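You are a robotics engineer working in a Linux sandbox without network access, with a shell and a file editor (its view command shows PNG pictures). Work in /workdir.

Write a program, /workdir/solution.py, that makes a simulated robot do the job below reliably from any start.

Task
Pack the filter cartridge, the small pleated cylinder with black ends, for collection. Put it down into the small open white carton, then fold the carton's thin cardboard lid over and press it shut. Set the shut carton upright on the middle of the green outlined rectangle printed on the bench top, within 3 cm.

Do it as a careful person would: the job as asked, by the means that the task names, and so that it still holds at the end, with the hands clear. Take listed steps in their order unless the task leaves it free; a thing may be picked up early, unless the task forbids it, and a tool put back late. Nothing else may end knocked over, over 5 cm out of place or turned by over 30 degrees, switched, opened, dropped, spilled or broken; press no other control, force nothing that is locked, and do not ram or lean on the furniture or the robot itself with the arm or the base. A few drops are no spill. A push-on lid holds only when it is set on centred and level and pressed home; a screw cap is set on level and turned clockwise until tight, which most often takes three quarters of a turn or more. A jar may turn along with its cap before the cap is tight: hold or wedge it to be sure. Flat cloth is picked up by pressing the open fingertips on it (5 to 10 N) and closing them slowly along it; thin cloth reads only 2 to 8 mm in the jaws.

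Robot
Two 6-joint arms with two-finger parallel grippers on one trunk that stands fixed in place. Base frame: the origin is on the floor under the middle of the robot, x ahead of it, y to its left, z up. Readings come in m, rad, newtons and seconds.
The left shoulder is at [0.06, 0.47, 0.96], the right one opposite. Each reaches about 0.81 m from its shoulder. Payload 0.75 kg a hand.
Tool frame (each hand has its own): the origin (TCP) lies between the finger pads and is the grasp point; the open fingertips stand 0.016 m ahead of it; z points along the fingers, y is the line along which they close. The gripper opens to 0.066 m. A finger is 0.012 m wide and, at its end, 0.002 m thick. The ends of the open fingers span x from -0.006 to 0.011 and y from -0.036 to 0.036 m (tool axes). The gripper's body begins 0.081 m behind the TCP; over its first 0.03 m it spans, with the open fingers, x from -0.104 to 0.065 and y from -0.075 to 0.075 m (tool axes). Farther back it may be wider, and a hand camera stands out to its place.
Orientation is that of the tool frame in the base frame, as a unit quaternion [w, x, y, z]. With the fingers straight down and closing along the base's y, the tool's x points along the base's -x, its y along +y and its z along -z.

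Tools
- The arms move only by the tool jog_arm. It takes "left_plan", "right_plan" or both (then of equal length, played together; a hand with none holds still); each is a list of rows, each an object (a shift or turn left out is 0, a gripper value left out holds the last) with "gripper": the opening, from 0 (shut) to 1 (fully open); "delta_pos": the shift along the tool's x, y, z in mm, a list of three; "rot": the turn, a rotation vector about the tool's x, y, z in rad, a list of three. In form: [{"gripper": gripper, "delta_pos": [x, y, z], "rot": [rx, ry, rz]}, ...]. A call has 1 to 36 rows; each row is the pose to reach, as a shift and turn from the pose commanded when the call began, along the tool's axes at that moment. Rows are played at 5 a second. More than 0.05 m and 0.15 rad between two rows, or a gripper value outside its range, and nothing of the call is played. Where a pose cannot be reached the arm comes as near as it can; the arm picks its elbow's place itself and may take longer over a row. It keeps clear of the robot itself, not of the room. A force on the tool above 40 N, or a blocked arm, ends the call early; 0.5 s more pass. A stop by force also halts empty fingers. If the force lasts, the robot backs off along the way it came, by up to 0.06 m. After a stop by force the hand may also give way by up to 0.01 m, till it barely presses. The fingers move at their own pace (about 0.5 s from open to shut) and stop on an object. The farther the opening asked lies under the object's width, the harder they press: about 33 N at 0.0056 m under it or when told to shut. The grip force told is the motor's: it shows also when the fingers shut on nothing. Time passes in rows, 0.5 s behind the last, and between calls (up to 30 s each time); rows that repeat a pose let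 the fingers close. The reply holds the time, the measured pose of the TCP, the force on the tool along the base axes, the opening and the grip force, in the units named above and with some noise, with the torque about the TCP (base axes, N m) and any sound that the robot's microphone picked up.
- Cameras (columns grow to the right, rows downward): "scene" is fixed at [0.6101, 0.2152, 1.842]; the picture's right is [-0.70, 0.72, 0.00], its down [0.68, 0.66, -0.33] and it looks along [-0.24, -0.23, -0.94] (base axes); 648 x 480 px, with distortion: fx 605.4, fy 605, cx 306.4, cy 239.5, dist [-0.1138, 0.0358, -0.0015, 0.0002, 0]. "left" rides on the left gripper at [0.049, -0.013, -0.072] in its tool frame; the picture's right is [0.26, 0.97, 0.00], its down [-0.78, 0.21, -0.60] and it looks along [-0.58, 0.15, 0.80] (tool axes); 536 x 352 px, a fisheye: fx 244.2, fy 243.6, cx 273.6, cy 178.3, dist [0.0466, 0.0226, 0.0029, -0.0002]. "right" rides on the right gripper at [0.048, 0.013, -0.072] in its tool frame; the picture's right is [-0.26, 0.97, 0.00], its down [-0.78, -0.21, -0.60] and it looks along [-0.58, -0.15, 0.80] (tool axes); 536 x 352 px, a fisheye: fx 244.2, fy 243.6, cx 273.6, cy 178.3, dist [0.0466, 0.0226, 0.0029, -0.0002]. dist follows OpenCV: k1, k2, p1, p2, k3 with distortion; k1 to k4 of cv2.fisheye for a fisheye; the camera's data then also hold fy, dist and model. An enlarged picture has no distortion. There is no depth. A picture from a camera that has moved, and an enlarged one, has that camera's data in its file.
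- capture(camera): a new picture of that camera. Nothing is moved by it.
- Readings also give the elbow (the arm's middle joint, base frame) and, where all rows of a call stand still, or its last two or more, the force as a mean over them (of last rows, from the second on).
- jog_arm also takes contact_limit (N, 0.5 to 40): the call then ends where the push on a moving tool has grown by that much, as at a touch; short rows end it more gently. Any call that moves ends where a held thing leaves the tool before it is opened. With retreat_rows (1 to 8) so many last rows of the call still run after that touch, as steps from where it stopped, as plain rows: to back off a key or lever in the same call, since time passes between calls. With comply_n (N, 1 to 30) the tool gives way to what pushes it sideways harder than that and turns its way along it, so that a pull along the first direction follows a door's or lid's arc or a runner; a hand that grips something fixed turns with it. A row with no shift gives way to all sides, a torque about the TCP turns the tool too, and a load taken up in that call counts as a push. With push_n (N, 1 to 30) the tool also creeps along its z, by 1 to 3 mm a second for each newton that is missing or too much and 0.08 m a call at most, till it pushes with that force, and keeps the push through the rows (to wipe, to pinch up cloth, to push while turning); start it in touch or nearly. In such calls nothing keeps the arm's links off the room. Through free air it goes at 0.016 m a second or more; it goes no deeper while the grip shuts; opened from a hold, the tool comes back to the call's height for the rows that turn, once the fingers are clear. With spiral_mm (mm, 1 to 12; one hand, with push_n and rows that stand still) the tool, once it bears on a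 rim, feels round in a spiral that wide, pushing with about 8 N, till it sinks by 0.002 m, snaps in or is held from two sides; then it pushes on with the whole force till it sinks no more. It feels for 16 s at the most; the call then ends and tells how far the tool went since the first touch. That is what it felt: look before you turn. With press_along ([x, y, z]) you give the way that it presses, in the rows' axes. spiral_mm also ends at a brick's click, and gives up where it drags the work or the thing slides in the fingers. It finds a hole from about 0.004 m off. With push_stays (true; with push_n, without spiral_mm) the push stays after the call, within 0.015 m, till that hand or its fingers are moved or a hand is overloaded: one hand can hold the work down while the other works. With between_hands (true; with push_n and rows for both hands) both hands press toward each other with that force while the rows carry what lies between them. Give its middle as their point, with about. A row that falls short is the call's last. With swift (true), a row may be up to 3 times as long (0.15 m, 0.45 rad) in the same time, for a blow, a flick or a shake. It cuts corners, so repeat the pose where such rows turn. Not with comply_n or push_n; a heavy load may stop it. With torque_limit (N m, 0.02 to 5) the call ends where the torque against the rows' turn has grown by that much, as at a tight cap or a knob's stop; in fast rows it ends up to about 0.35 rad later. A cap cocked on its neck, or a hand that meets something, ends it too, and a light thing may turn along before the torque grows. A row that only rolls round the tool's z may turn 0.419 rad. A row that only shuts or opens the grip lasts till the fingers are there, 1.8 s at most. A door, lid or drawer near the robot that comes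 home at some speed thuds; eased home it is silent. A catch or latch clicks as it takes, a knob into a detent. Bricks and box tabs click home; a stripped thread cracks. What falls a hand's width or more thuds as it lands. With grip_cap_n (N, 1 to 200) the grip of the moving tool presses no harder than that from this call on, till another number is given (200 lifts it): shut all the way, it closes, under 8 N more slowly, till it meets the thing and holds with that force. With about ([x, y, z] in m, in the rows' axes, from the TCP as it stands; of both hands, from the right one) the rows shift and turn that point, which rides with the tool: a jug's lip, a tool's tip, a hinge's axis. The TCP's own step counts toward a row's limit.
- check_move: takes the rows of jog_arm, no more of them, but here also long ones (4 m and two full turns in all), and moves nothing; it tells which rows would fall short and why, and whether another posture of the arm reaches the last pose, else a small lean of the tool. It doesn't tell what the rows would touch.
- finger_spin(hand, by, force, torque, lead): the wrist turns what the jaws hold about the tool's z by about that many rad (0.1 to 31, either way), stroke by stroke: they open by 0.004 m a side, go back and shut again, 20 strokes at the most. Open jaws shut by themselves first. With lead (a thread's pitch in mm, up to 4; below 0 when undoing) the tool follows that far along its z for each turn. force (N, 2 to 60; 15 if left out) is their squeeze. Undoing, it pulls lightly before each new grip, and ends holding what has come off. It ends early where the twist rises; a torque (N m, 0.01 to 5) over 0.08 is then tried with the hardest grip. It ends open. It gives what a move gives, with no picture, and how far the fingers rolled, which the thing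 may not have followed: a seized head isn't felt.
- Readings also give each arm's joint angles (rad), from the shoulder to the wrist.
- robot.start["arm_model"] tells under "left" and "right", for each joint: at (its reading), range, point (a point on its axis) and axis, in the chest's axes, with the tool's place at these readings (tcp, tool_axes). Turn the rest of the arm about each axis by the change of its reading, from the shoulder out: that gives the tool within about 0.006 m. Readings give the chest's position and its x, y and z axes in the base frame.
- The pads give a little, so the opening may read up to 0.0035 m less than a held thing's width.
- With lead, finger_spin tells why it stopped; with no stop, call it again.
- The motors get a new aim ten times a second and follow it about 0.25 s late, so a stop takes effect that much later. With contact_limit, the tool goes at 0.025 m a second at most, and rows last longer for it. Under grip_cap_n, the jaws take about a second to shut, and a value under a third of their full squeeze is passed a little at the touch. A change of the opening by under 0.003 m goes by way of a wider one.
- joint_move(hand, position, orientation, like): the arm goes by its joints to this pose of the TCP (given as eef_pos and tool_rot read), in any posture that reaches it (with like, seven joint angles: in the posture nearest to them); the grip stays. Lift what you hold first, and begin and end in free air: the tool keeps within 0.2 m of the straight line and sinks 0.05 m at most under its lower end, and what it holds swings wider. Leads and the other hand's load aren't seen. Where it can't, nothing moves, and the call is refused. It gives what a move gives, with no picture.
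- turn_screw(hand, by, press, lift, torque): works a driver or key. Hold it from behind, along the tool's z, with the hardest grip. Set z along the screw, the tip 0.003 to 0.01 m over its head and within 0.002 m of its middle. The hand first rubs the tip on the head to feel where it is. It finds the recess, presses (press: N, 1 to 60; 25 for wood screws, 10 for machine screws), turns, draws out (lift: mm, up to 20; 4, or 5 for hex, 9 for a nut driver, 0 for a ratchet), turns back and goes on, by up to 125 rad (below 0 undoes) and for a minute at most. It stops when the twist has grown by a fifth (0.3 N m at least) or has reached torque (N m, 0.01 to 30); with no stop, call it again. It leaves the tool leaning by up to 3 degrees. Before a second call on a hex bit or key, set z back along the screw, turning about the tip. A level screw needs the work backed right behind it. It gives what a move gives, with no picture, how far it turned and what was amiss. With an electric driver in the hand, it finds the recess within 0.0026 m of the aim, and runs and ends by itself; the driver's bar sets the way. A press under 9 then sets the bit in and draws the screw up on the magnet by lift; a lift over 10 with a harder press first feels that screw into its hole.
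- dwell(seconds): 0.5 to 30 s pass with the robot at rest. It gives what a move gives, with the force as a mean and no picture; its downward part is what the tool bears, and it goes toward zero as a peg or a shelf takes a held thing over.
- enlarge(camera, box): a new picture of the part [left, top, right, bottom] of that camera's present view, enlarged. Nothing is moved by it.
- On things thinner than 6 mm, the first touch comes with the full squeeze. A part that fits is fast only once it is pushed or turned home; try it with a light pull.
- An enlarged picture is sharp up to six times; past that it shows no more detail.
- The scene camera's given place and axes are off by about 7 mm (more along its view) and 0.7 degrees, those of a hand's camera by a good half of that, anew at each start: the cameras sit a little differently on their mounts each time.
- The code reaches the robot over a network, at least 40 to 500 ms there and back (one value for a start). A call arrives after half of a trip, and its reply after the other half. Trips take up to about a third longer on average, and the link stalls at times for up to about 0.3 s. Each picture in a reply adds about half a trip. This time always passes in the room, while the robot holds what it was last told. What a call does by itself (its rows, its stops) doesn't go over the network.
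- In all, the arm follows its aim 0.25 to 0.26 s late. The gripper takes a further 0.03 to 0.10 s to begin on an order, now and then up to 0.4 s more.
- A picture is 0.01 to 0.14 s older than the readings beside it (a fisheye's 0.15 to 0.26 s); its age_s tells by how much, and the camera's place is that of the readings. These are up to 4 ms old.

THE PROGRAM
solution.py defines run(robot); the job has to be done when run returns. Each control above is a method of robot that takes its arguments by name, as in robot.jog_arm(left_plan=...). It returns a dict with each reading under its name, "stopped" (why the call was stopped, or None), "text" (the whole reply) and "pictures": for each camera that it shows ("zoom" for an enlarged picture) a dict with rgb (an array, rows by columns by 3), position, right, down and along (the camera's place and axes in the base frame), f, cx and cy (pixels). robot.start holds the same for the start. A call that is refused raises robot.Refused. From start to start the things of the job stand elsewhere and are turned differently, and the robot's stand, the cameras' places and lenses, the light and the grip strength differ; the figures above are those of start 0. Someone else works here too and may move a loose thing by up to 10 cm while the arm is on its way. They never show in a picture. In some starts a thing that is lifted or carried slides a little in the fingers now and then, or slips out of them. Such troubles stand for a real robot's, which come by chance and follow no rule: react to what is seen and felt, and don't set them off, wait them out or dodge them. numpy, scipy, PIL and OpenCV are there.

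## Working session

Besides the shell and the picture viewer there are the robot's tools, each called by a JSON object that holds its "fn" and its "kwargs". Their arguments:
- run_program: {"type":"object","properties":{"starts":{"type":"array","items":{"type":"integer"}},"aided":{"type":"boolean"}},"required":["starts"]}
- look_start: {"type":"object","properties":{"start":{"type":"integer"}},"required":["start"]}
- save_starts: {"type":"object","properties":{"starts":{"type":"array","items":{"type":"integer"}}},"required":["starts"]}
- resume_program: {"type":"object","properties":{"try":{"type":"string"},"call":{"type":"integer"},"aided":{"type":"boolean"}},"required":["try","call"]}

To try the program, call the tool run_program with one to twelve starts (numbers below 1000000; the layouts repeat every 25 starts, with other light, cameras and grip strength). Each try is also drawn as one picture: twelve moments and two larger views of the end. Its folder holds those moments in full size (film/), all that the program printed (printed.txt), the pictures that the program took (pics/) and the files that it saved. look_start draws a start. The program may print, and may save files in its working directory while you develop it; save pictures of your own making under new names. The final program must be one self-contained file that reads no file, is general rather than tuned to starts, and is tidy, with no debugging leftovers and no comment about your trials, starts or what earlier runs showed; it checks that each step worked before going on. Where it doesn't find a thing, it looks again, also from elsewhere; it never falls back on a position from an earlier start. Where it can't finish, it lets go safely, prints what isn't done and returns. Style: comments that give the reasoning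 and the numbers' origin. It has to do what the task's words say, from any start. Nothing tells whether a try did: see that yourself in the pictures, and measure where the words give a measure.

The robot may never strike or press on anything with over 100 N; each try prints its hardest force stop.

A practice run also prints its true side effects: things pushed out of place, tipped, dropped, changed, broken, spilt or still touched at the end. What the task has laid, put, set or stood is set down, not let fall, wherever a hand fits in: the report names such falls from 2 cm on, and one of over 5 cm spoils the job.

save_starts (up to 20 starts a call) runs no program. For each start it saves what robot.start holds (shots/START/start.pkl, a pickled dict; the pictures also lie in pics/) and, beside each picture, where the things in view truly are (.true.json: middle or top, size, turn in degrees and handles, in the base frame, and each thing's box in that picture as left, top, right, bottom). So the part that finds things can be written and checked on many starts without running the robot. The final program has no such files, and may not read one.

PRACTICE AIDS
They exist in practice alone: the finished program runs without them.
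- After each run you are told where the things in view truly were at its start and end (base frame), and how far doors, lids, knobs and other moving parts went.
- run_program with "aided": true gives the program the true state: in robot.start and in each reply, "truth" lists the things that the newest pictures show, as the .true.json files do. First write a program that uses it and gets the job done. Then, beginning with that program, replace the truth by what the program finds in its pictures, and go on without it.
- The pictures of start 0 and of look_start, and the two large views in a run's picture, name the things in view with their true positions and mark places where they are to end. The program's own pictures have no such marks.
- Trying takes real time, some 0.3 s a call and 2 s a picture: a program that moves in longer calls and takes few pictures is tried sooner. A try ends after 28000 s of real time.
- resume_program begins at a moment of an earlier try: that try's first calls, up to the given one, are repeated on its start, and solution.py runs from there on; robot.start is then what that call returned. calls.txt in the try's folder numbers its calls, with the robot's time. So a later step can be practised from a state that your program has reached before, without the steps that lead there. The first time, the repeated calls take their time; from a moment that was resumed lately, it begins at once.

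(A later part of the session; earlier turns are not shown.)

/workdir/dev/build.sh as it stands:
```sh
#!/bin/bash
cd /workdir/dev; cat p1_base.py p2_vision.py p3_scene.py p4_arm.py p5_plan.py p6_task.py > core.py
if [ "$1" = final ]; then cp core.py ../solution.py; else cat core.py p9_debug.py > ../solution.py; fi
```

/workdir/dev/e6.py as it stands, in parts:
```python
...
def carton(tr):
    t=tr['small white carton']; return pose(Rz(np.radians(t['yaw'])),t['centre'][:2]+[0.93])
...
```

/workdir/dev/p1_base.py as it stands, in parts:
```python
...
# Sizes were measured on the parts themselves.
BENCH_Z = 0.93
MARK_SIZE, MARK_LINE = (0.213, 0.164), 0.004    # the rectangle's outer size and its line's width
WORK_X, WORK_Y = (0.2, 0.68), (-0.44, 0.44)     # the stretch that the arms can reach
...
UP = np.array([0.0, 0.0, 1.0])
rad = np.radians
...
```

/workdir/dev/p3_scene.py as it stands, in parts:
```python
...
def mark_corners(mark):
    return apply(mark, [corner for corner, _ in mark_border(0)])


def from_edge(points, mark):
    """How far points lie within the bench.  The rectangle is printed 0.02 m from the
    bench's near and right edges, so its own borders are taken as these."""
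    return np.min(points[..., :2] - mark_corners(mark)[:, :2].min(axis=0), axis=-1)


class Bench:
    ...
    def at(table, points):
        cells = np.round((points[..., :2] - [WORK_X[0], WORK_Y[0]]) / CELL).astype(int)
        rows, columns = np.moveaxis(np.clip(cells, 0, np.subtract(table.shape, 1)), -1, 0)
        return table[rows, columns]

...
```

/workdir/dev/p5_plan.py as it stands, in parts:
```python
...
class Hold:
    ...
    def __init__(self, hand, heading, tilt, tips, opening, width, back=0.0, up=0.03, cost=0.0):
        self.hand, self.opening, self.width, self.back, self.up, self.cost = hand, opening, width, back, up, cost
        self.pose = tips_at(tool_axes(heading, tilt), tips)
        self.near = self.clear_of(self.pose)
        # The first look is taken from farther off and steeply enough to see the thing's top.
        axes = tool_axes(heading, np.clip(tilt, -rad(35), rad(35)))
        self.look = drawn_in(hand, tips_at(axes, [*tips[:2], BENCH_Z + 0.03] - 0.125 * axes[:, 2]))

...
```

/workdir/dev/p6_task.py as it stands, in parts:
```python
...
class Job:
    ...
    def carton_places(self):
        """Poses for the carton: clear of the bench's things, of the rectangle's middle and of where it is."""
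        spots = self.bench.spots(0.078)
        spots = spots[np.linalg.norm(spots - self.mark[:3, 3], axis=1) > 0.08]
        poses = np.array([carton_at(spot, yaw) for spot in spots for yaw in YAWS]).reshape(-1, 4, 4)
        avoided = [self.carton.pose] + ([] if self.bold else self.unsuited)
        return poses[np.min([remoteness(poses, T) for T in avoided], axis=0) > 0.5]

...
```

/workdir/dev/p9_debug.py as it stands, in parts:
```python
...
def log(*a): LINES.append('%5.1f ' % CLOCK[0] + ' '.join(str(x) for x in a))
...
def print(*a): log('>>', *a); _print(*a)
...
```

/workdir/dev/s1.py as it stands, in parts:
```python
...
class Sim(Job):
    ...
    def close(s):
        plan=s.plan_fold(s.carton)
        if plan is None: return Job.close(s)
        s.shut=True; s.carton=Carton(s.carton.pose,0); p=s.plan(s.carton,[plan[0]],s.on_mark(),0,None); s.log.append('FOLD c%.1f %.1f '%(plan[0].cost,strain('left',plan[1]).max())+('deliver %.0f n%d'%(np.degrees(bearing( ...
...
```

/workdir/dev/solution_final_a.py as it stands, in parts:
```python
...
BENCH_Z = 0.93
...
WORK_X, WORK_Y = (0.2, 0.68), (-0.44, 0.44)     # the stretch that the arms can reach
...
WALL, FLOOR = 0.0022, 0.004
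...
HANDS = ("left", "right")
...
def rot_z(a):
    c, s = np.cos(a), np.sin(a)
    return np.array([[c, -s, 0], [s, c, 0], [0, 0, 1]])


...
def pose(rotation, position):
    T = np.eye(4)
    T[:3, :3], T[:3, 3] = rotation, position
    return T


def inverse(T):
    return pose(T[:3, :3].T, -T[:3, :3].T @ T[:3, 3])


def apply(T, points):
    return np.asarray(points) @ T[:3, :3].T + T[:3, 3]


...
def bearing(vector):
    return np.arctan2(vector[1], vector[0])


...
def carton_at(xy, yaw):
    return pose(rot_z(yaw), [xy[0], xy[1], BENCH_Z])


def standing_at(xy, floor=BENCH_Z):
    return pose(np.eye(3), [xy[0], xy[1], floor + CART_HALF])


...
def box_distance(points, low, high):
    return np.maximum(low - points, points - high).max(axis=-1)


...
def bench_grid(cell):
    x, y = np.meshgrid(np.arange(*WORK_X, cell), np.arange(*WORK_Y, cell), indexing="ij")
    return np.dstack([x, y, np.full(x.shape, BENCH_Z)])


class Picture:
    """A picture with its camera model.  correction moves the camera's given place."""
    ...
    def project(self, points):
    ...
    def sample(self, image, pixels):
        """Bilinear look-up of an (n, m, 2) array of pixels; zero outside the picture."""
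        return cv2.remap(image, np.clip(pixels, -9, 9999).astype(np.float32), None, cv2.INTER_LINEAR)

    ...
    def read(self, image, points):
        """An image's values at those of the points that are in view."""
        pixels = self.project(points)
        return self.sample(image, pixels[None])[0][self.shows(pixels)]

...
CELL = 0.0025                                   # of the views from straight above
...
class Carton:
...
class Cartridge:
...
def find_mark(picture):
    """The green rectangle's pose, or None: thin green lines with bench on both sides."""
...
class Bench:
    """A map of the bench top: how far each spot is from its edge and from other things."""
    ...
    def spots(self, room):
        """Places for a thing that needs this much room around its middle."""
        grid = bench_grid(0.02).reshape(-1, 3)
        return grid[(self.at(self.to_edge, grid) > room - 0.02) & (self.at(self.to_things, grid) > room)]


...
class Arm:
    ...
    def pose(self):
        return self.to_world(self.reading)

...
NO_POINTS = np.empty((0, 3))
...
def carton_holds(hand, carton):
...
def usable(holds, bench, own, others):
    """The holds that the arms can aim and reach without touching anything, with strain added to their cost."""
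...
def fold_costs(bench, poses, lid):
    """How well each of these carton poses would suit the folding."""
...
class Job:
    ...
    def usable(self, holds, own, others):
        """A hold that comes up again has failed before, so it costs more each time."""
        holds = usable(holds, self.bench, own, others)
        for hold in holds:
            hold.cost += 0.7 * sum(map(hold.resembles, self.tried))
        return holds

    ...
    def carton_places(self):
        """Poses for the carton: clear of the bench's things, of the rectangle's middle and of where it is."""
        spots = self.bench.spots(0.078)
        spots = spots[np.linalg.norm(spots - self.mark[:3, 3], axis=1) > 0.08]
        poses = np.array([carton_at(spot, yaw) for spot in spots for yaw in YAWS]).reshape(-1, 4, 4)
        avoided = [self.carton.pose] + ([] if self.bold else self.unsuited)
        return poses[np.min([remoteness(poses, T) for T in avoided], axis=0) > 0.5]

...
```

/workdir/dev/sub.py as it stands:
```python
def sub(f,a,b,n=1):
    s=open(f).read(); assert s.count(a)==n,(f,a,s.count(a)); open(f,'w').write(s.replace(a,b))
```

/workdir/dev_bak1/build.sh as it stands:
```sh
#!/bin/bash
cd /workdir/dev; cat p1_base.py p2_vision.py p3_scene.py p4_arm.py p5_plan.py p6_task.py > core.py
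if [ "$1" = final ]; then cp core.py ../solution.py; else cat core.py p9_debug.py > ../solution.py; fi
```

```bash
cd /workdir/dev; export OMP_NUM_THREADS=1 OPENBLAS_NUM_THREADS=1; cat ../runs/032_start364848/pics/086_scene.json; echo; cat > t43.py <<'E'
exec(open('s1.py').read().split("def one")[0])
def load(path,corr=np.eye(4)):
    d=json.load(open(path+'.json')); d['rgb']=cv2.imread(path+'.png')[...,::-1].copy()
    if 'f' not in d: d['f']=d['fx']
    return Picture(d,corr)
def draw(B,p,extra=()):
    g=bench_grid(CELL); top=np.clip(p.sample(p.rgb,p.project(g)),0,255).astype(np.uint8)[...,::-1].copy()
    top[B.to_things==0]=top[B.to_things==0]//2+np.array([120,0,0],np.uint8)
    for s in B.spots(0.078): cv2.circle(top,(int((s[1]-WORK_Y[0])/CELL),int((s[0]-WORK_X[0])/CELL)),1,(0,255,0),-1)
    for s in extra: cv2.circle(top,(int((s[1]-WORK_Y[0])/CELL),int((s[0]-WORK_X[0])/CELL)),2,(0,0,255),-1)
    return cv2.resize(top[::-1,::-1],None,fx=2.5,fy=2.5,interpolation=cv2.INTER_NEAREST)
if __name__=='__main__':
    r='../runs/032_start364848/pics/'
    seen=find_mark(load(r+'003_scene')); M=pose(rot_z(np.pi/2),[0.365,-0.165,BENCH_Z]); corr=pose(np.eye(3),(M-seen)[:3,3]); print(corr[:3,3]*1000)
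    p=load(r+'086_scene',corr)
    C=Carton(carton_at((0.362,0.287),0),130); K=Cartridge(standing_at((0.362,0.286),BENCH_Z+FLOOR))
    B=Bench(p,M,[C,K]); J=Sim(B,M,C,K); J.rng=np.random.default_rng(0); J.packed=True
    poses=J.carton_places(); c=fold_costs(B,poses,130); print(len(poses),np.isfinite(c).sum())
    for T,x in zip(poses[np.isfinite(c)],c[np.isfinite(c)]): print(T[:2,3],np.degrees(bearing(T[:3,0])).round(),x.round(2))
    print(len(J.usable([h for hand in HANDS for h in carton_holds(hand,C)],np.vstack([C.points,K.points]),NO_POINTS)))
    print(J.close(),J.log)
    cv2.imwrite('map.png',draw(B,p,poses[np.isfinite(c)][:,:3,3]))
E
python t43.py
```

```text
{"position": [1.1734, -0.0417, 1.7628], "right": [-0.095, 0.9955, 0.0], "down": [0.5936, 0.0566, -0.8028], "along": [-0.7992, -0.0763, -0.5963], "f": 605.4, "cx": 306.4, "cy": 239.5, "fy": 605.0, "dist": [-0.1138, 0.0358, -0.0015, 0.0002, 0], "model": "radial", "age_s": 0.044}
[-9.3  -4.77 -5.55]
185 0
44
False []
```

View /workdir/dev/map.png

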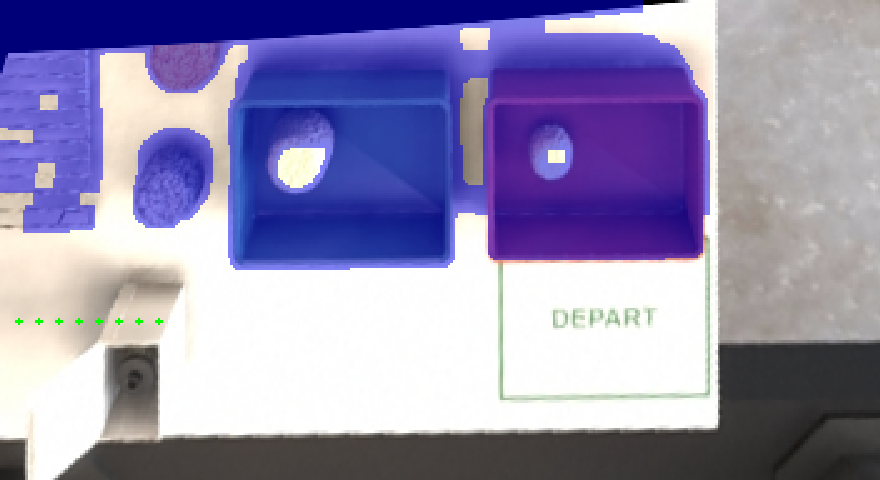

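```bash
cd /workdir/dev; export OMP_NUM_THREADS=1 OPENBLAS_NUM_THREADS=1; cp core.py core_a.py; python - <<'E'
import json,glob,numpy as np
d=json.load(open('../shots/23/pics/000_scene.true.json'))
for t in d['things']: print({k:v for k,v in t.items() if k in('name','centre','size','top')})
seen={}
for r in sorted(glob.glob('../runs/*')):
    try: j=json.load(open(r+'/pics/000_scene.json'))
    except Exception: continue
    seen[r.split('start')[-1]]=j['position']
P=np.array(list(seen.values())); tx=(P[:,0]-0.45)/(P[:,2]-0.98); ty=(P[:,1])/(P[:,2]-0.98)
print(len(P)); print('tan x',np.percentile(tx,[0,10,25,50,75,90,100]).round(2)); print('tan y',np.percentile(ty,[0,10,25,50,75,90,100]).round(2))
print([k for k,t in zip(seen,tx) if t>0.5])
E
ls ../shots | wc -l; grep -n "class Bench" -A 22 p3_scene.py | head -5; grep -n "THINGS_HEIGHT" p*.py
```

```text
{'name': 'filter cartridge', 'centre': [0.325, 0.148, 0.955], 'size': [0.036, 0.036, 0.051]}
{'name': 'small white carton', 'top': [0.296, 0.075, 0.934], 'size': [0.08, 0.05]}
{'name': 'small white carton lid', 'centre': [0.3, 0.125, 1.016]}
{'name': 'small white carton', 'centre': [0.296, 0.075, 0.96], 'size': [0.09, 0.06, 0.061]}
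{'name': 'green pick-up mark', 'top': [0.365, -0.165, 0.93], 'size': [0.22, 0.17]}
{'name': 'ash grey dummy cheese', 'centre': [0.515, 0.265, 0.947], 'size': [0.062, 0.062, 0.034]}
{'name': 'round dummy cheese', 'centre': [0.555, 0.135, 0.954], 'size': [0.06, 0.06, 0.041]}
{'name': 'pass tray', 'centre': [0.545, 0.09, 0.955], 'size': [0.2, 0.15, 0.05]}
{'name': 'undersized dummy cheese', 'centre': [0.545, -0.11, 0.947], 'size': [0.042, 0.042, 0.026]}
{'name': 'reject tray', 'centre': [0.545, -0.15, 0.955], 'size': [0.2, 0.15, 0.05]}
{'name': 'top right drawer', 'centre': [0.429, 0.005, 0.798]}
{'name': 'flat orange dummy cheese', 'centre': [0.645, 0.25, 0.944], 'size': [0.066, 0.066, 0.028]}
{'name': 'wire rack', 'centre': [0.58, 0.47, 0.936], 'size': [0.25, 0.219, 0.013]}
115
tan x [-0.82 -0.44 -0.26 -0.06  0.08  0.16  0.92]
tan y [-0.83 -0.32 -0.19 -0.05  0.07  0.19  0.43]
['364848', '990123']
44
262:class Bench:
263-    """A map of the bench top: how far each spot is from its edge and from other things."""
264-
265-    def __init__(self, picture, mark, things):
266-        grid = bench_grid(CELL)
p5_plan.py:2:THINGS_HEIGHT = 0.055           # taken for all that is on the bench map: the trays are 0.05
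p5_plan.py:90:    return np.maximum(points[..., 2] - BENCH_Z - THINGS_HEIGHT, bench.at(bench.to_things, points) - 0.003).min()
```

```bash
cd /workdir/dev; python - <<'E'
import json,glob,numpy as np,collections
seen={}
for r in sorted(glob.glob('../runs/*'))+sorted(glob.glob('../shots/*')):
    try: j=json.load(open(r+'/pics/000_scene.json'))
    except Exception: continue
    seen[int(r.split('start')[-1].split('/')[-1])]=(j['position'],j['along'])
by=collections.defaultdict(list)
for s,(p,a) in sorted(seen.items()): by[s%25].append('%d(%.2f,%.2f,%.2f|%.0f)'%(s,*p,np.degrees(np.arccos(-a[2]))))
for k in (0,5,10,12,16,23): print(k,' '.join(by[k]))
A=np.array([np.degrees(np.arccos(-a[2])) for p,a in seen.values()]); print(len(A),np.histogram(A,[0,10,20,30,40,50,60,90])[0])
print([(s,round(np.degrees(np.arccos(-a[2])))) for s,(p,a) in sorted(seen.items()) if np.degrees(np.arccos(-a[2]))>35])
E
```

```text
0 0(0.61,0.22,1.84|19) 25(0.30,0.16,2.07|10) 50(0.39,-0.19,1.87|17) 175(0.26,-0.08,1.92|12) 200(0.57,0.06,1.88|12)
5 5(0.11,-0.04,1.96|14) 30(0.42,0.12,1.95|12) 55(0.20,-0.03,1.96|8) 205(0.58,-0.24,1.91|24) 277905(-0.10,-0.18,2.26|21)
10 10(0.26,0.08,2.26|7) 35(0.13,0.26,2.20|19) 60(0.26,0.35,2.19|21) 85(0.50,-0.26,1.90|16) 110(0.13,0.09,1.87|20) 135(0.10,0.09,2.23|15) 160(0.28,0.07,1.91|8) 210(0.32,-0.02,1.92|10) 48210(0.22,0.12,1.89|14)
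12 12(0.24,-0.28,1.93|22) 37(0.28,-0.20,1.95|15) 62(0.08,-0.01,1.91|13) 212(0.14,-0.12,1.95|18) 150462(0.07,-0.17,1.92|23)
16 16(0.32,0.19,1.85|15) 41(0.54,-0.14,1.83|18) 66(0.49,-0.22,1.83|19) 91(0.43,0.18,1.83|18) 166(0.55,0.14,1.81|19) 216(0.20,-0.01,1.86|11) 502391(0.49,-0.30,1.80|23)
23 23(0.43,-0.03,1.89|14) 48(0.46,-0.06,1.89|15) 73(0.48,-0.12,1.86|18) 98(0.66,-0.55,1.65|45) 173(0.49,0.04,1.85|21) 223(-0.12,0.30,1.67|43) 364848(1.17,-0.04,1.76|53) 990123(0.81,0.13,1.59|50)
129 [22 56 47  0  3  1  0]
[(98, 45), (223, 43), (364848, 53), (990123, 50)]
```

{"fn": "save_starts", "kwargs": {"starts": [1023,2048,3073,4098,5123,6148,7173,8198,9223,10248,411001,522004,633017,744018,855021,966014,177009,288006,399015,401007]}}

```text
shots/1023: start.pkl, pics/000_scene.true.json, pics/000_right.true.json, pics/000_left.true.json
shots/2048: start.pkl, pics/000_scene.true.json, pics/000_right.true.json, pics/000_left.true.json
shots/3073: start.pkl, pics/000_scene.true.json, pics/000_right.true.json, pics/000_left.true.json
shots/4098: start.pkl, pics/000_scene.true.json, pics/000_right.true.json, pics/000_left.true.json
shots/5123: start.pkl, pics/000_scene.true.json, pics/000_right.true.json, pics/000_left.true.json
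shots/6148: start.pkl, pics/000_scene.true.json, pics/000_right.true.json, pics/000_left.true.json
shots/7173: start.pkl, pics/000_scene.true.json, pics/000_right.true.json, pics/000_left.true.json
shots/8198: start.pkl, pics/000_scene.true.json, pics/000_right.true.json, pics/000_left.true.json
shots/9223: start.pkl, pics/000_scene.true.json, pics/000_right.true.json, pics/000_left.true.json
shots/10248: start.pkl, pics/000_scene.true.json, pics/000_right.true.json, pics/000_left.true.json
shots/411001: start.pkl, pics/000_scene.true.json, pics/000_right.true.json, pics/000_left.true.json
shots/522004: start.pkl, pics/000_scene.true.json, pics/000_right.true.json, pics/000_left.true.json
shots/633017: start.pkl, pics/000_scene.true.json, pics/000_right.true.json, pics/000_left.true.json
shots/744018: start.pkl, pics/000_scene.true.json, pics/000_right.true.json, pics/000_left.true.json
shots/855021: start.pkl, pics/000_scene.true.json, pics/000_right.true.json, pics/000_left.true.json
shots/966014: start.pkl, pics/000_scene.true.json, pics/000_right.true.json, pics/000_left.true.json
shots/177009: start.pkl, pics/000_scene.true.json, pics/000_right.true.json, pics/000_left.true.json
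shots/288006: start.pkl, pics/000_scene.true.json, pics/000_right.true.json, pics/000_left.true.json
shots/399015: start.pkl, pics/000_scene.true.json, pics/000_right.true.json, pics/000_left.true.json
shots/401007: start.pkl, pics/000_scene.true.json, pics/000_right.true.json, pics/000_left.true.json
```

```bash
cd /workdir/dev; python - <<'E'
import json,glob,numpy as np
for s in [1023, 2048, 3073, 4098, 5123, 6148, 7173, 8198, 9223, 10248, 411001, 522004, 633017, 744018, 855021, 966014, 177009, 288006, 399015, 401007]:
    j=json.load(open(f'../shots/{s}/pics/000_scene.json')); print(s,s%25,np.round(j['position'],2),round(np.degrees(np.arccos(-j['along'][2]))))
E
sed -n 258,295p p3_scene.py; cat p9_debug.py | head -80
```

```text
1023 23 [ 0.49 -0.08  1.86] 17
2048 23 [ 0.46 -0.1   2.25] 11
3073 23 [0.86 0.21 2.  ] 36
4098 23 [0.16 0.07 1.87] 10
5123 23 [ 0.49 -0.05  1.88] 18
6148 23 [ 0.51 -0.03  1.88] 20
7173 23 [0.92 0.03 1.55] 54
8198 23 [ 0.54 -0.25  1.84] 24
9223 23 [ 0.51 -0.23  1.84] 22
10248 23 [ 0.52 -0.15  1.86] 21
411001 1 [ 0.37 -0.16  1.9 ] 10
522004 4 [ 0.23 -0.22  1.92] 13
633017 17 [ 0.41 -0.18  1.92] 14
744018 18 [ 0.49 -0.12  2.28] 12
855021 21 [ 0.4  -0.11  1.88] 10
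966014 14 [0.51 0.04 1.9 ] 20
177009 9 [0.55 0.06 1.89] 20
288006 6 [0.3  0.1  1.91] 7
399015 15 [0.62 0.11 1.82] 24
401007 7 [0.55 0.02 1.89] 19
    bench's near and right edges, so its own borders are taken as these."""
    return np.min(points[..., :2] - mark_corners(mark)[:, :2].min(axis=0), axis=-1)


class Bench:
    """A map of the bench top: how far each spot is from its edge and from other things."""

    def __init__(self, picture, mark, things):
        grid = bench_grid(CELL)
        pixels = picture.project(grid)
        level, tint = picture.sample(picture.level, pixels), picture.sample(picture.tint, pixels)
        # Bare bench is bench-coloured and smooth; the shadows on it are soft.
        rough = cv2.morphologyEx(cv2.GaussianBlur(level, (0, 0), 0.7), cv2.MORPH_GRADIENT, np.ones((3, 3)))
        taken = (level < 0.45) | (tint > 0.2) | (rough > 0.065)
        # The print is flat, and carton and cartridge are known in 3D: none goes on the map.
        known = np.zeros(picture.level.shape, np.float32)
        for corners in (mark_corners(mark), *(thing.points for thing in things)):
            cv2.fillConvexPoly(known, cv2.convexHull(picture.project(corners).astype(np.int32)), 1)
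        known = cv2.dilate(picture.sample(known, pixels), np.ones((13, 13))) > 0
        self.to_edge = from_edge(grid, mark)
        taken = (np.where(known, tint > 0.5, taken) & (self.to_edge > 0)).astype(np.uint8)
        taken = cv2.morphologyEx(taken, cv2.MORPH_CLOSE, np.ones((5, 5)))
        taken = cv2.morphologyEx(taken, cv2.MORPH_OPEN, np.ones((9, 9)))
        self.to_things = CELL * cv2.distanceTransform(1 - taken, cv2.DIST_L2, 5)

    @staticmethod
    def at(table, points):
        cells = np.round((points[..., :2] - [WORK_X[0], WORK_Y[0]]) / CELL).astype(int)
        rows, columns = np.moveaxis(np.clip(cells, 0, np.subtract(table.shape, 1)), -1, 0)
        return table[rows, columns]

    def spots(self, room):
        """Places for a thing that needs this much room around its middle."""
        grid = bench_grid(0.02).reshape(-1, 3)
        return grid[(self.at(self.to_edge, grid) > room - 0.02) & (self.at(self.to_things, grid) > room)]




# ---- development hooks
import pickle, time
DBG = []; TRUTH = {}; CLOCK = [0]
np.set_printoptions(linewidth=200, suppress=True, precision=1)
def _draw(pic, items, label, W=330, H=250):
    im = pic.rgb.astype(np.uint8).copy(); im[pic.blocked > 0] = im[pic.blocked > 0] // 4 * 3 + np.array([0, 0, 50], np.uint8)
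    k = min(W / im.shape[1], H / im.shape[0]); im = cv2.resize(im, None, fx=k, fy=k, interpolation=cv2.INTER_AREA)
    for o, T in items:
        for u, v in (place_outline(pic, o, T)[1] + .5) * k - .5:
            if 0 <= u < im.shape[1] - 1 and 0 <= v < im.shape[0] - 1: im[int(round(v)), int(round(u))] = (255, 0, 0)
    o = np.zeros((H, W, 3), np.uint8); o[:im.shape[0], :im.shape[1]] = im[:H, :W]
    cv2.putText(o, f'{len(DBG)} {label}', (4, 14), 0, 0.45, (255, 0, 255), 1, 16); DBG.append(o)
LAST = {}; LINES = []
def log(*a): LINES.append('%5.1f ' % CLOCK[0] + ' '.join(str(x) for x in a))
_print = print
def print(*a): log('>>', *a); _print(*a)
_best_fit = best_fit
def best_fit(picture, outline, *a):
    r = _best_fit(picture, outline, *a); LAST['fit'] = (picture, outline, *r); return r
REC = []
def rec(kind, p, **k):
    REC.append(dict(kind=kind, n=len(DBG) - 1, png=cv2.imencode('.png', p.rgb.astype(np.uint8))[1], blocked=cv2.imencode('.png', p.blocked)[1], focal=p.focal, centre=p.centre, axes=p.axes, eye=p.eye, **k))
_fit_lid = fit_lid
def fit_lid(picture, *a):
    c = _fit_lid(picture, *a); s = carton_proof(picture, c); _draw(picture, [(c.outline, c.pose)], 'lid %d %.2f' % (c.lid, s)); log('fit_lid', len(DBG) - 1, c.lid, '%.2f' % s); return c
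_fit_cartridge = fit_cartridge
def fit_cartridge(picture, m, span, floor, *a):
    s, c = _fit_cartridge(picture, m, span, floor, *a); _draw(picture, [(c.outline, c.pose)], 'cart %.2f' % s)
    log('fit_cart', len(DBG) - 1, 'inside' if floor > BENCH_Z else 'bench', c.standing, '%.2f %.2f' % (s, looks_like_cartridge(picture, c.pose))); return s, c
def _wrap(cls, name, after, static=False):
    f = getattr(cls, name)
    def g(*a, **k):
        ok = False; r = None
        try: r = f(*a, **k); ok = True; return r
        finally: after(ok, r, *a, **k)
    setattr(cls, name, staticmethod(g) if static else g)
def _aim(ok, r, arm, thing, span, view=None):
    p, o, s, T = LAST['fit']; _draw(p, [(o, T)], f'{arm.hand} {thing.name} %.2f' % s)
    rec('aim', p, hand=arm.hand, name=thing.name, pose=thing.pose, lid=getattr(thing, 'lid', None), span=span, reading=arm.reading, found=T, ok=ok, score=s, after=arm.pose, holding=bool(arm.trail))
    log('aim', len(DBG) - 1, arm.hand, thing.name, ok, '%.2f' % s, 'd', (T - thing.pose)[:3, 3] * 1e3, 'shift', arm.shift * 1e3, 'twist', np.degrees(vector_of(arm.twist)))
_wrap(Arm, 'aim_at', _aim)
_wrap(Arm, 'find_lens', lambda ok, r, arm: log('lens', arm.hand, '%.2f' % LAST['fit'][2], arm.lens[:3, 3] * 1e3))
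def _err(tag):
    return lambda ok, r, arm, *a, **k: log(tag, arm.hand, 'at', arm.pose[:3, 3] * 1e3, 'err', (arm.pose - arm.goal)[:3, 3] * 1e3, 'F', LAST.get(arm.hand), 'op %.1f' % (arm.opening * 1e3), 'click' * arm.clicked)
for n in ('go', 'settle', 'grip'): _wrap(Arm, n, _err(n))
def _hand(ok, r, arm, view, grip):
    p, o, s, T = LAST['fit']; _draw(p, [(o, T)], 'in hand %.2f' % s); D = r @ grip
    rec('hand', p, tool=arm.pose, grip=grip, found=T, score=s)
    log('in_hand', len(DBG) - 1, '%.2f' % s, (r - inverse(grip))[:3, 3] * 1e3, np.degrees(vector_of(D[:3, :3])))
_wrap(Job, 'in_hand', _hand, True)
_wrap(Job, 'take_bearings', lambda ok, r, job: log('BEARINGS', job.mark[:3, 3] * 1e3, 'corr', job.correction[:3, 3] * 1e3))
def _survey(ok, r, job):
    if r: log('SURVEY carton', job.carton.pose[:2, 3] * 1e3, '%.0f' % np.degrees(bearing(job.carton.pose[:3, 0])), job.carton.lid, 'cart', job.cartridge.pose[:2, 3] * 1e3, job.cartridge.standing, 'packed', job.packed, 'shut', job.shut, 'mark', job.mark[:2, 3] * 1e3, TRUTH or '')
_wrap(Job, 'survey', _survey)
_plan_carry = plan_carry
def plan_carry(bench, thing, holds, goals, *a, **k):
    t = time.time(); r = _plan_carry(bench, thing, holds, goals, *a, **k)
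    log('plan', thing.name, len(holds), len(goals), '%.1fs' % (time.time() - t), r and (r[0].hand, 'w%.0f' % (r[0].width * 1e3), 'tilt %.0f' % np.degrees(np.arcsin(-r[0].pose[2, 0])), 'cost %.1f' % r[0].cost, 'to', r[2][:2, 3] * 1e3, '%.0f' % np.degrees(bearing(r[2][:3, 1]) - np.pi / 2), 'n', len(r[1]), 'h %.0f' % ((r[1][0] - thing.pose)[2, 3] * 1e3)))
    return r
class _Spy:
    def __init__(s, robot): s._r = robot
    def __getattr__(s, n):
        f = getattr(s._r, n)
        if n in ('start', 'Refused'): return f
        def g(**k):
            r = f(**k); CLOCK[0] = r.get('t', CLOCK[0])
            for h in HANDS:
                if h + '_contact_force' in r: LAST[h] = np.round(r[h + '_contact_force']).astype(int)
            extra = [l for l in r['text'].split('\n') if not l.startswith(('t:', 'left', 'right', 'chest')) and l.strip()]
            if n in ('jog_arm', 'joint_move', 'dwell') and (extra or r['stopped']): log('  !', n, r['stopped'], extra)
            for t in r.get('truth', []):
                if 'top' not in t and ('carton' in t['name'] or 'filter' in t['name']): TRUTH[t['name'][-6:]] = t.get('now', (t['centre'], t.get('yaw'), t.get('tilt')))
            return r
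        return g
_run = run
def run(robot):
    try: _run(_Spy(robot))
    finally:
```

```bash
cd /workdir/dev; export OMP_NUM_THREADS=1 OPENBLAS_NUM_THREADS=1; python - <<'E'
from sub import sub
sub('p3_scene.py','''        grid = bench_grid(CELL)
        pixels = picture.project(grid)
        level, tint = picture.sample(picture.level, pixels), picture.sample(picture.tint, pixels)
        # Bare bench is bench-coloured and smooth; the shadows on it are soft.
        rough = cv2.morphologyEx(cv2.GaussianBlur(level, (0, 0), 0.7), cv2.MORPH_GRADIENT, np.ones((3, 3)))
        taken = (level < 0.45) | (tint > 0.2) | (rough > 0.065)
''','''        grid = bench_grid(CELL)
        pixels, at_rim = picture.project(grid), picture.project(grid + (TRAY_H - 0.005) * UP)
        level, tint = picture.sample(picture.level, pixels), picture.sample(picture.tint, pixels)
        # Bare bench is bench-coloured and smooth; the shadows on it are soft.
        coloured = ((picture.level < 0.45) | (picture.tint > 0.2)).astype(np.float32)
        rough = cv2.morphologyEx(cv2.GaussianBlur(level, (0, 0), 0.7), cv2.MORPH_GRADIENT, np.ones((3, 3)))
        taken = (picture.sample(1 - coloured, pixels) < 0.5) | (rough > 0.065)
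        # A tray, known by its strong colour, also hides bench beside it when seen aslant.
        # It stands only on those spots that it covers just under its rim's height as well.
        tray, beside = tint > 0.5, picture.sample(1 - coloured, at_rim) > 0.5
''')
sub('p3_scene.py','''        taken = (np.where(known, tint > 0.5, taken) & (self.to_edge > 0)).astype(np.uint8)
''','''        taken = (np.where(tray, ~beside, taken & ~known) & (self.to_edge > 0)).astype(np.uint8)
''')
sub('p3_scene.py','''        coloured = ((picture.level < 0.45) | (picture.tint > 0.2)).astype(np.float32)
''','''        pale = ((picture.level > 0.45) & (picture.tint < 0.2)).astype(np.float32)
''')
sub('p3_scene.py','picture.sample(1 - coloured, pixels)','picture.sample(pale, pixels)')
sub('p3_scene.py','picture.sample(1 - coloured, at_rim)','picture.sample(pale, at_rim)')
sub('p1_base.py','''BENCH_Z = 0.93
''','''BENCH_Z, TRAY_H = 0.93, 0.05
''')
sub('p5_plan.py','''THINGS_HEIGHT = 0.055           # taken for all that is on the bench map: the trays are 0.05''','''THINGS_HEIGHT = TRAY_H + 0.005  # taken for all that is on the bench map''')
sub('p6_task.py','''        spots = self.bench.spots(0.078)
''','''        # Its corners lie 0.054 from its middle; the rest is for aiming and may be cut down at need.
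        spots = self.bench.spots(0.064 if self.bold else 0.078)
''')
E
./build.sh final; cat > t44.py <<'E'
# map against the true trays, old and new, on the first survey picture of every run
exec(open('t43.py').read().split("if __name__")[0])
import collections,re
OLD={}; exec(open('core_a.py').read(),OLD)
LAY=collections.defaultdict(dict)
for f in glob.glob('../shots/*/pics/000_*.true.json'):
    for t in json.load(open(f))['things']: LAY[int(f.split('/')[2])%25][t['name']+('_top' if 'top' in t else '')]=t
def setup(r):
    s=int(r.split('start')[-1]); L=LAY[s%25]
    sc=sorted(glob.glob(r+'/pics/*_scene.png'))
    if len(sc)<3 or 'filter cartridge' not in L: return
    seen=find_mark(load(sc[1][:-4]))
    if seen is None: return
    M=pose(rot_z(np.pi/2),L['green pick-up mark_top']['top']); p=load(sc[2][:-4],pose(np.eye(3),(M-seen)[:3,3]))
    b=L['small white carton']; C=Carton(carton_at(b['centre'],rad(b['yaw'])),130); K=Cartridge(standing_at(L['filter cartridge']['centre']))
    return s,L,M,p,C,K
def one(r):
    a=setup(r)
    if a is None: return
    s,L,M,p,C,K=a
    if 'pass tray' not in L: return
    out=[]; t=np.array(L['pass tray']['centre']); ys=np.r_[np.arange(-0.09,0.091,0.01),np.arange(-0.33,-0.19,0.01)]+t[1]
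    ys=ys[ys>M[1,3]-0.09]
    for cls in (OLD['Bench'],Bench):
        B=cls(p,M,[C,K]); front=np.c_[np.full(len(ys),t[0]-0.075-0.04),ys,0*ys]; d=B.at(B.to_things,front)-0.04
        out+=[d.min(),np.median(d),d.max()]
    return s,np.degrees(np.arccos(-p.axes[2,2])),*(1000*np.array(out))
if __name__=='__main__':
    from multiprocessing import Pool
    cv2.setNumThreads(1)
    runs={r.split('start')[-1]:r for r in sorted(glob.glob('../runs/0[123]*')) if int(r.split('/')[2][:3])>=18}
    R=np.array([x for x in Pool(2).map(one,list(runs.values())) if x]); print(len(R))
    print('percentiles of [old min med max, new min med max] mm'); print(np.percentile(R[:,2:],[0,5,50,95,100],axis=0).round(0))
    print(R[(R[:,1]>30)|(R[:,7]>9)].round(0))
E
python t44.py; python t43.py
```

```text
82
percentiles of [old min med max, new min med max] mm
[[-40. -40. -40. -40. -40. -12.]
 [-40. -16. -10. -40. -14. -10.]
 [-12.  -7.   0. -12.  -7.   0.]
 [ -5.   1.  36.  -5.   1.  36.]
 [  0.   3.  56.   0.   3.  56.]]
[[    62.     13.    -40.     -3.     36.    -40.     -3.     36.]
 [    67.     11.    -15.     -8.     41.    -15.     -8.     48.]
 [    94.     24.    -12.     -2.     23.    -12.     -2.     23.]
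 [    98.     45.    -22.    -16.     -8.    -22.    -15.     -3.]
 [    19.     27.    -12.    -10.     28.    -12.    -10.     28.]
 [    16.     15.    -10.      3.     14.    -10.      3.     14.]
 [    11.     27.    -18.      0.     17.    -18.      0.     17.]
 [    15.      6.    -12.     -2.     19.    -12.     -2.     19.]
 [    12.     22.     -8.     -3.     12.     -8.     -3.     12.]
 [   211.     22.    -15.     -2.     17.    -15.     -2.     17.]
 [   212.     18.    -15.     -6.     27.    -15.     -6.     28.]
 [   216.     11.    -12.     -3.     18.    -12.     -3.     18.]
 [   217.     22.    -10.     -6.     40.    -10.     -6.     40.]
 [   223.     43.    -10.     -5.      1.    -10.     -5.      1.]
 [150462.     23.    -12.     -2.     37.    -12.     -2.     37.]
 [  3017.      9.    -12.     -8.     56.    -12.     -8.     56.]
 [364848.     53.    -40.    -40.    -40.    -40.    -40.    -10.]
 [990123.     50.    -32.    -30.    -28.    -32.    -30.     -3.]]
[-9.3  -4.77 -5.55]
209 5
[ 0.36 -0.08] 15.0 0.17
[ 0.36 -0.08] 30.0 0.04
[ 0.36 -0.08] 75.0 0.03
[ 0.36 -0.08] 90.0 0.0
[ 0.36 -0.08] 105.0 0.35
44
True ['CARTO l w2 t0 c0.2 n11 h16 ->(0.36,0.28,75)']
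```

View /workdir/dev/map.png

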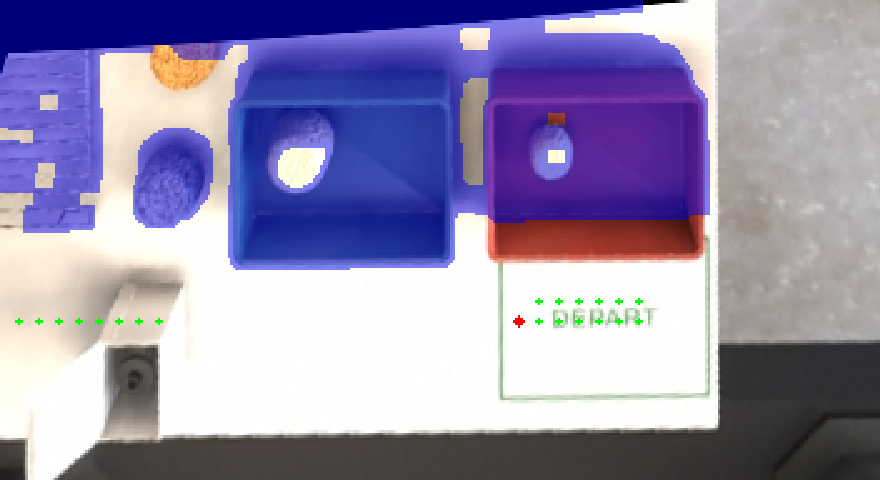

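```bash
cd /workdir/dev; export OMP_NUM_THREADS=1 OPENBLAS_NUM_THREADS=1; cp bak3/p1_base.py bak3/p3_scene.py bak3/p5_plan.py .; python - <<'E'
from sub import sub
sub('p3_scene.py','''    def __init__(self, picture, mark, things):
        grid = bench_grid(CELL)
''','''    def __init__(self, picture, mark, things):
        def covered_by(shapes):
            mask = np.zeros(picture.level.shape, np.float32)
            for corners in shapes:
                cv2.fillConvexPoly(mask, cv2.convexHull(picture.project(corners).astype(np.int32)), 1)
            return cv2.dilate(picture.sample(mask, pixels), np.ones((13, 13))) > 0

        grid = bench_grid(CELL)
''')
sub('p3_scene.py','''        known = np.zeros(picture.level.shape, np.float32)
        for corners in (mark_corners(mark), *(thing.points for thing in things)):
            cv2.fillConvexPoly(known, cv2.convexHull(picture.project(corners).astype(np.int32)), 1)
        known = cv2.dilate(picture.sample(known, pixels), np.ones((13, 13))) > 0
        self.to_edge = from_edge(grid, mark)
        taken = (np.where(known, tint > 0.5, taken) & (self.to_edge > 0)).astype(np.uint8)
        taken = cv2.morphologyEx(taken, cv2.MORPH_CLOSE, np.ones((5, 5)))
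        taken = cv2.morphologyEx(taken, cv2.MORPH_OPEN, np.ones((9, 9)))
''','''        printed, hidden = covered_by([mark_corners(mark)]), covered_by(thing.points for thing in things)
        self.to_edge = from_edge(grid, mark)
        taken = (np.where(printed | hidden, tint > 0.5, taken) & (self.to_edge > 0)).astype(np.uint8)
        taken = cv2.morphologyEx(taken, cv2.MORPH_CLOSE, np.ones((5, 5)))
        taken = cv2.morphologyEx(taken, cv2.MORPH_OPEN, np.ones((9, 9)))
        # Seen aslant, a thing also hides bench behind it.  A spot is free if bare bench
        # shows through the point 0.03 above it; what stands about is that high or more.
        behind = grid + (grid - picture.eye) * 0.03 / (picture.eye[2] - BENCH_Z - 0.03)
        taken &= self.at(taken | hidden, behind)
''')
E
./build.sh final; python t44.py; python t43.py
```

```text
82
percentiles of [old min med max, new min med max] mm
[[-40. -40. -40. -40. -30. -20.]
 [-40. -16. -10. -37. -12.  -8.]
 [-12.  -7.   0. -12.  -6.   0.]
 [ -5.   1.  36.  -5.   1.  36.]
 [  0.   3.  56.   0.   3.  56.]]
[[    62.     13.    -40.     -3.     36.    -37.     -3.     36.]
 [    67.     11.    -15.     -8.     41.    -15.     -8.     41.]
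 [    94.     24.    -12.     -2.     23.    -12.     -2.     23.]
 [    98.     45.    -22.    -16.     -8.    -12.    -10.     -3.]
 [    19.     27.    -12.    -10.     28.    -12.    -10.     28.]
 [    16.     15.    -10.      3.     14.    -10.      3.     14.]
 [    11.     27.    -18.      0.     17.    -18.      0.     17.]
 [    15.      6.    -12.     -2.     19.    -12.     -1.     19.]
 [    12.     22.     -8.     -3.     12.     -8.     -3.     12.]
 [   211.     22.    -15.     -2.     17.    -15.     -2.     17.]
 [   212.     18.    -15.     -6.     27.    -15.     -6.     27.]
 [   216.     11.    -12.     -3.     18.    -12.     -3.     18.]
 [   217.     22.    -10.     -6.     40.    -10.     -5.     40.]
 [   223.     43.    -10.     -5.      1.    -10.     -5.      1.]
 [150462.     23.    -12.     -2.     37.    -12.     -2.     37.]
 [  3017.      9.    -12.     -8.     56.    -12.     -8.     56.]
 [364848.     53.    -40.    -40.    -40.    -32.    -30.    -20.]
 [990123.     50.    -32.    -30.    -28.    -18.    -12.    -10.]]
[-9.3  -4.77 -5.55]
615 65
[ 0.36 -0.08] 15.0 0.17
[ 0.36 -0.08] 30.0 0.04
[ 0.36 -0.08] 75.0 0.03
[ 0.36 -0.08] 90.0 0.0
[ 0.36 -0.06] 0.0 0.59
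[ 0.36 -0.06] 15.0 0.0
[ 0.36 -0.06] 30.0 0.02
[ 0.36 -0.06] 45.0 1.64
[ 0.36 -0.06] 75.0 0.09
[ 0.36 -0.06] 90.0 0.0
[ 0.36 -0.04] 0.0 0.17
[ 0.36 -0.04] 15.0 0.0
[ 0.36 -0.04] 30.0 0.0
[ 0.36 -0.04] 45.0 1.51
[ 0.36 -0.04] 75.0 0.18
[ 0.36 -0.04] 90.0 0.0
[ 0.36 -0.02] 0.0 0.01
[ 0.36 -0.02] 15.0 0.0
[ 0.36 -0.02] 30.0 0.0
[ 0.36 -0.02] 45.0 1.38
[ 0.36 -0.02] 75.0 0.3
[ 0.36 -0.02] 90.0 0.0
[ 0.36 -0.02] -15.0 0.9
[0.36 0.  ] 0.0 0.0
[0.36 0.  ] 15.0 0.0
[0.36 0.  ] 30.0 0.0
[0.36 0.  ] 45.0 1.27
[0.36 0.  ] 75.0 0.47
[0.36 0.  ] 90.0 0.0
[0.36 0.  ] -15.0 0.78
[0.36 0.02] 0.0 0.0
[0.36 0.02] 15.0 0.0
[0.36 0.02] 30.0 0.0
[0.36 0.02] 45.0 1.17
[0.36 0.02] 75.0 0.9
[0.36 0.02] 90.0 0.0
[0.36 0.02] -15.0 1.18
[0.36 0.04] 0.0 0.07
[0.36 0.04] 15.0 0.0
[0.36 0.04] 30.0 0.0
[0.36 0.04] 45.0 1.08
[0.36 0.04] 75.0 0.99
[0.36 0.04] 90.0 0.0
[0.36 0.06] 0.0 0.4
[0.36 0.06] 15.0 0.0
[0.36 0.06] 30.0 0.0
[0.36 0.06] 45.0 0.99
[0.36 0.06] 75.0 1.08
[0.36 0.06] 90.0 0.0
[0.36 0.08] 0.0 1.12
[0.36 0.08] 15.0 0.0
[0.36 0.08] 30.0 0.0
[0.36 0.08] 45.0 0.91
[0.36 0.08] 75.0 1.16
[0.36 0.08] 90.0 0.0
[0.36 0.2 ] 45.0 0.16
[0.36 0.2 ] 60.0 1.19
[0.36 0.2 ] 75.0 1.17
[0.36 0.2 ] 90.0 0.27
[0.36 0.22] 45.0 0.82
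[0.36 0.22] 60.0 0.73
[0.36 0.22] 75.0 0.61
[0.36 0.22] 90.0 1.09
[0.36 0.24] 60.0 0.85
[0.36 0.24] 75.0 0.88
44
True ['CARTO l w2 t0 c0.2 n15 h16 ->(0.36,0.08,15)']
```

View /workdir/dev/map.png

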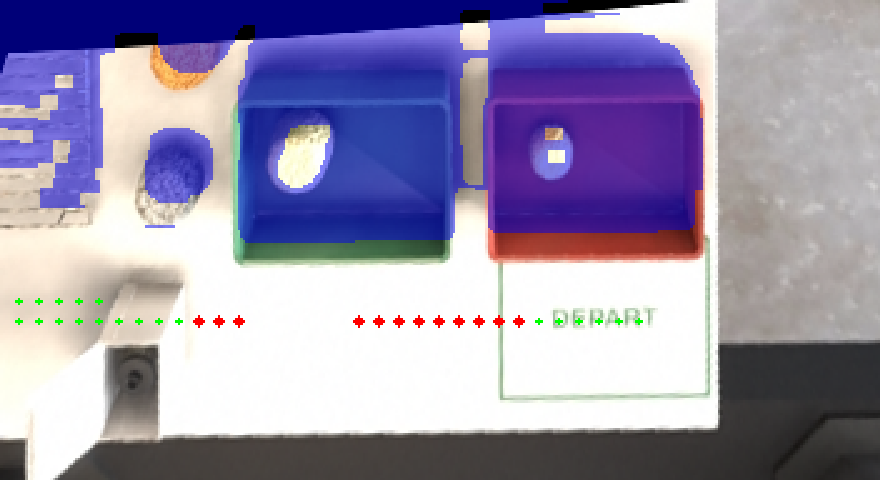

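```bash
cd /workdir/dev; export OMP_NUM_THREADS=1 OPENBLAS_NUM_THREADS=1; python - <<'E'
from sub import sub
sub('p3_scene.py','''        # Seen aslant, a thing also hides bench behind it.  A spot is free if bare bench
        # shows through the point 0.03 above it; what stands about is that high or more.
''','''        # Seen aslant, a thing also hides bench behind it.  A spot is free if bare bench shows
        # through the point 0.03 above it, which is about the height of the lowest solid things.
''')
E
./build.sh final; cat > s3.py <<'E'
# planner simulation on the real maps of earlier runs
exec(open('t44.py').read().split("def one(r)")[0])
def one(a):
    r,mode,seed=a; a=setup(r)
    if a is None: return
    s,L,M,p,C,K=a; B=Bench(p,M,[C,K]); rng=np.random.default_rng([s,seed])
    def ok(xy,r): return B.at(B.to_edge,xy)>r-0.045 and B.at(B.to_things,xy)>r
    for _ in range(999):
        C2,K2=C,K; v=rng.uniform(0.05,0.1)*rot_z(rng.uniform(0,7))[:2,0]
        if mode=='carton': C2=Carton(carton_at(C.pose[:2,3]+v,bearing(C.pose[:3,0])+rng.uniform(-0.4,0.4)),130)
        if mode=='cart': K2=Cartridge(standing_at(K.pose[:2,3]+v))
        if mode=='' or (C2 is C or ok(C2.pose[:2,3],0.045)) and (K2 is K or ok(K2.pose[:2,3],0.025)) and box_distance(apply(inverse(C2.pose),K2.points),*C2.body).min()>0.01: break
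    J=Sim(B,M,C2,K2); J.rng=rng; t=time.time()
    head='%d %s (%.2f,%.2f,%.0f) k(%.2f,%.2f) '%(s,mode,*J.carton.pose[:2,3],np.degrees(bearing(J.carton.pose[:3,0])),*K2.pose[:2,3])
    for i in range(16):
        if J.delivered: break
        ok=(J.deliver if J.shut else J.close if J.packed else J.pack)()
        if not ok and J.bold: J.log.append('STUCK'); break
        J.bold=not ok
        if J.bold: J.log.append('bold')
    return head+' | '.join(J.log)+' %.0fs'%(time.time()-t),J.delivered,len(J.log)
if __name__=='__main__':
    from multiprocessing import Pool
    cv2.setNumThreads(1)
    runs={int(r.split('start')[-1]):r for r in sorted(glob.glob('../runs/0[1234]*')) if int(r.split('/')[2][:3])>=18}
    sel=eval(sys.argv[1]); jobs=[(r,m,k) for s,r in runs.items() if sel(s) for m,k in eval(sys.argv[2])]
    R=[x for x in Pool(2).map(one,jobs,1) if x]
    for o,ok,n in R:
        if not ok or n>int(sys.argv[3]): print('' if ok else 'FAIL',o)
    print(sum(r[1] for r in R),len(R),np.bincount([r[2] for r in R]))
E
time python s3.py 'lambda s:s%25==23' "[('',0),('',1),('carton',0),('carton',1),('carton',2),('cart',0),('cart',1)]" 7
```

```text
49 49 [ 0  0 16  6 13  8  6]
real	2m50.317s
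user	5m32.577s
sys	0m0.831s
```

{"fn": "save_starts", "kwargs": {"starts": [11023,12048,13073,14098,15123,16148,17173,18198,19223,20248,21023,22048,23073,24098,25123,26148,27173,28198,29223,30248]}}

```text
shots/11023: start.pkl, pics/000_scene.true.json, pics/000_right.true.json, pics/000_left.true.json
shots/12048: start.pkl, pics/000_scene.true.json, pics/000_right.true.json, pics/000_left.true.json
shots/13073: start.pkl, pics/000_scene.true.json, pics/000_right.true.json, pics/000_left.true.json
shots/14098: start.pkl, pics/000_scene.true.json, pics/000_right.true.json, pics/000_left.true.json
shots/15123: start.pkl, pics/000_scene.true.json, pics/000_right.true.json, pics/000_left.true.json
shots/16148: start.pkl, pics/000_scene.true.json, pics/000_right.true.json, pics/000_left.true.json
shots/17173: start.pkl, pics/000_scene.true.json, pics/000_right.true.json, pics/000_left.true.json
shots/18198: start.pkl, pics/000_scene.true.json, pics/000_right.true.json, pics/000_left.true.json
shots/19223: start.pkl, pics/000_scene.true.json, pics/000_right.true.json, pics/000_left.true.json
shots/20248: start.pkl, pics/000_scene.true.json, pics/000_right.true.json, pics/000_left.true.json
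shots/21023: start.pkl, pics/000_scene.true.json, pics/000_right.true.json, pics/000_left.true.json
shots/22048: start.pkl, pics/000_scene.true.json, pics/000_right.true.json, pics/000_left.true.json
shots/23073: start.pkl, pics/000_scene.true.json, pics/000_right.true.json, pics/000_left.true.json
shots/24098: start.pkl, pics/000_scene.true.json, pics/000_right.true.json, pics/000_left.true.json
shots/25123: start.pkl, pics/000_scene.true.json, pics/000_right.true.json, pics/000_left.true.json
shots/26148: start.pkl, pics/000_scene.true.json, pics/000_right.true.json, pics/000_left.true.json
shots/27173: start.pkl, pics/000_scene.true.json, pics/000_right.true.json, pics/000_left.true.json
shots/28198: start.pkl, pics/000_scene.true.json, pics/000_right.true.json, pics/000_left.true.json
shots/29223: start.pkl, pics/000_scene.true.json, pics/000_right.true.json, pics/000_left.true.json
shots/30248: start.pkl, pics/000_scene.true.json, pics/000_right.true.json, pics/000_left.true.json
```

```bash
cd /workdir/dev; python - <<'E'
import json,glob,numpy as np
for s in [11023, 12048, 13073, 14098, 15123, 16148, 17173, 18198, 19223, 20248, 21023, 22048, 23073, 24098, 25123, 26148, 27173, 28198, 29223, 30248]:
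    j=json.load(open(f'../shots/{s}/pics/000_scene.json')); a=round(np.degrees(np.arccos(-j['along'][2])))
    if a>28: print(s,np.round(j['position'],2),a)
E
./build.sh; wc -l ../solution.py
```

```text
11023 [0.68 0.05 1.75] 35
13073 [-0.19  0.46  1.97] 40
16148 [ 0.93 -0.34  1.98] 38
18198 [-0.2   0.33  1.55] 53
30248 [0.89 0.05 1.57] 55
1891 ../solution.py
```

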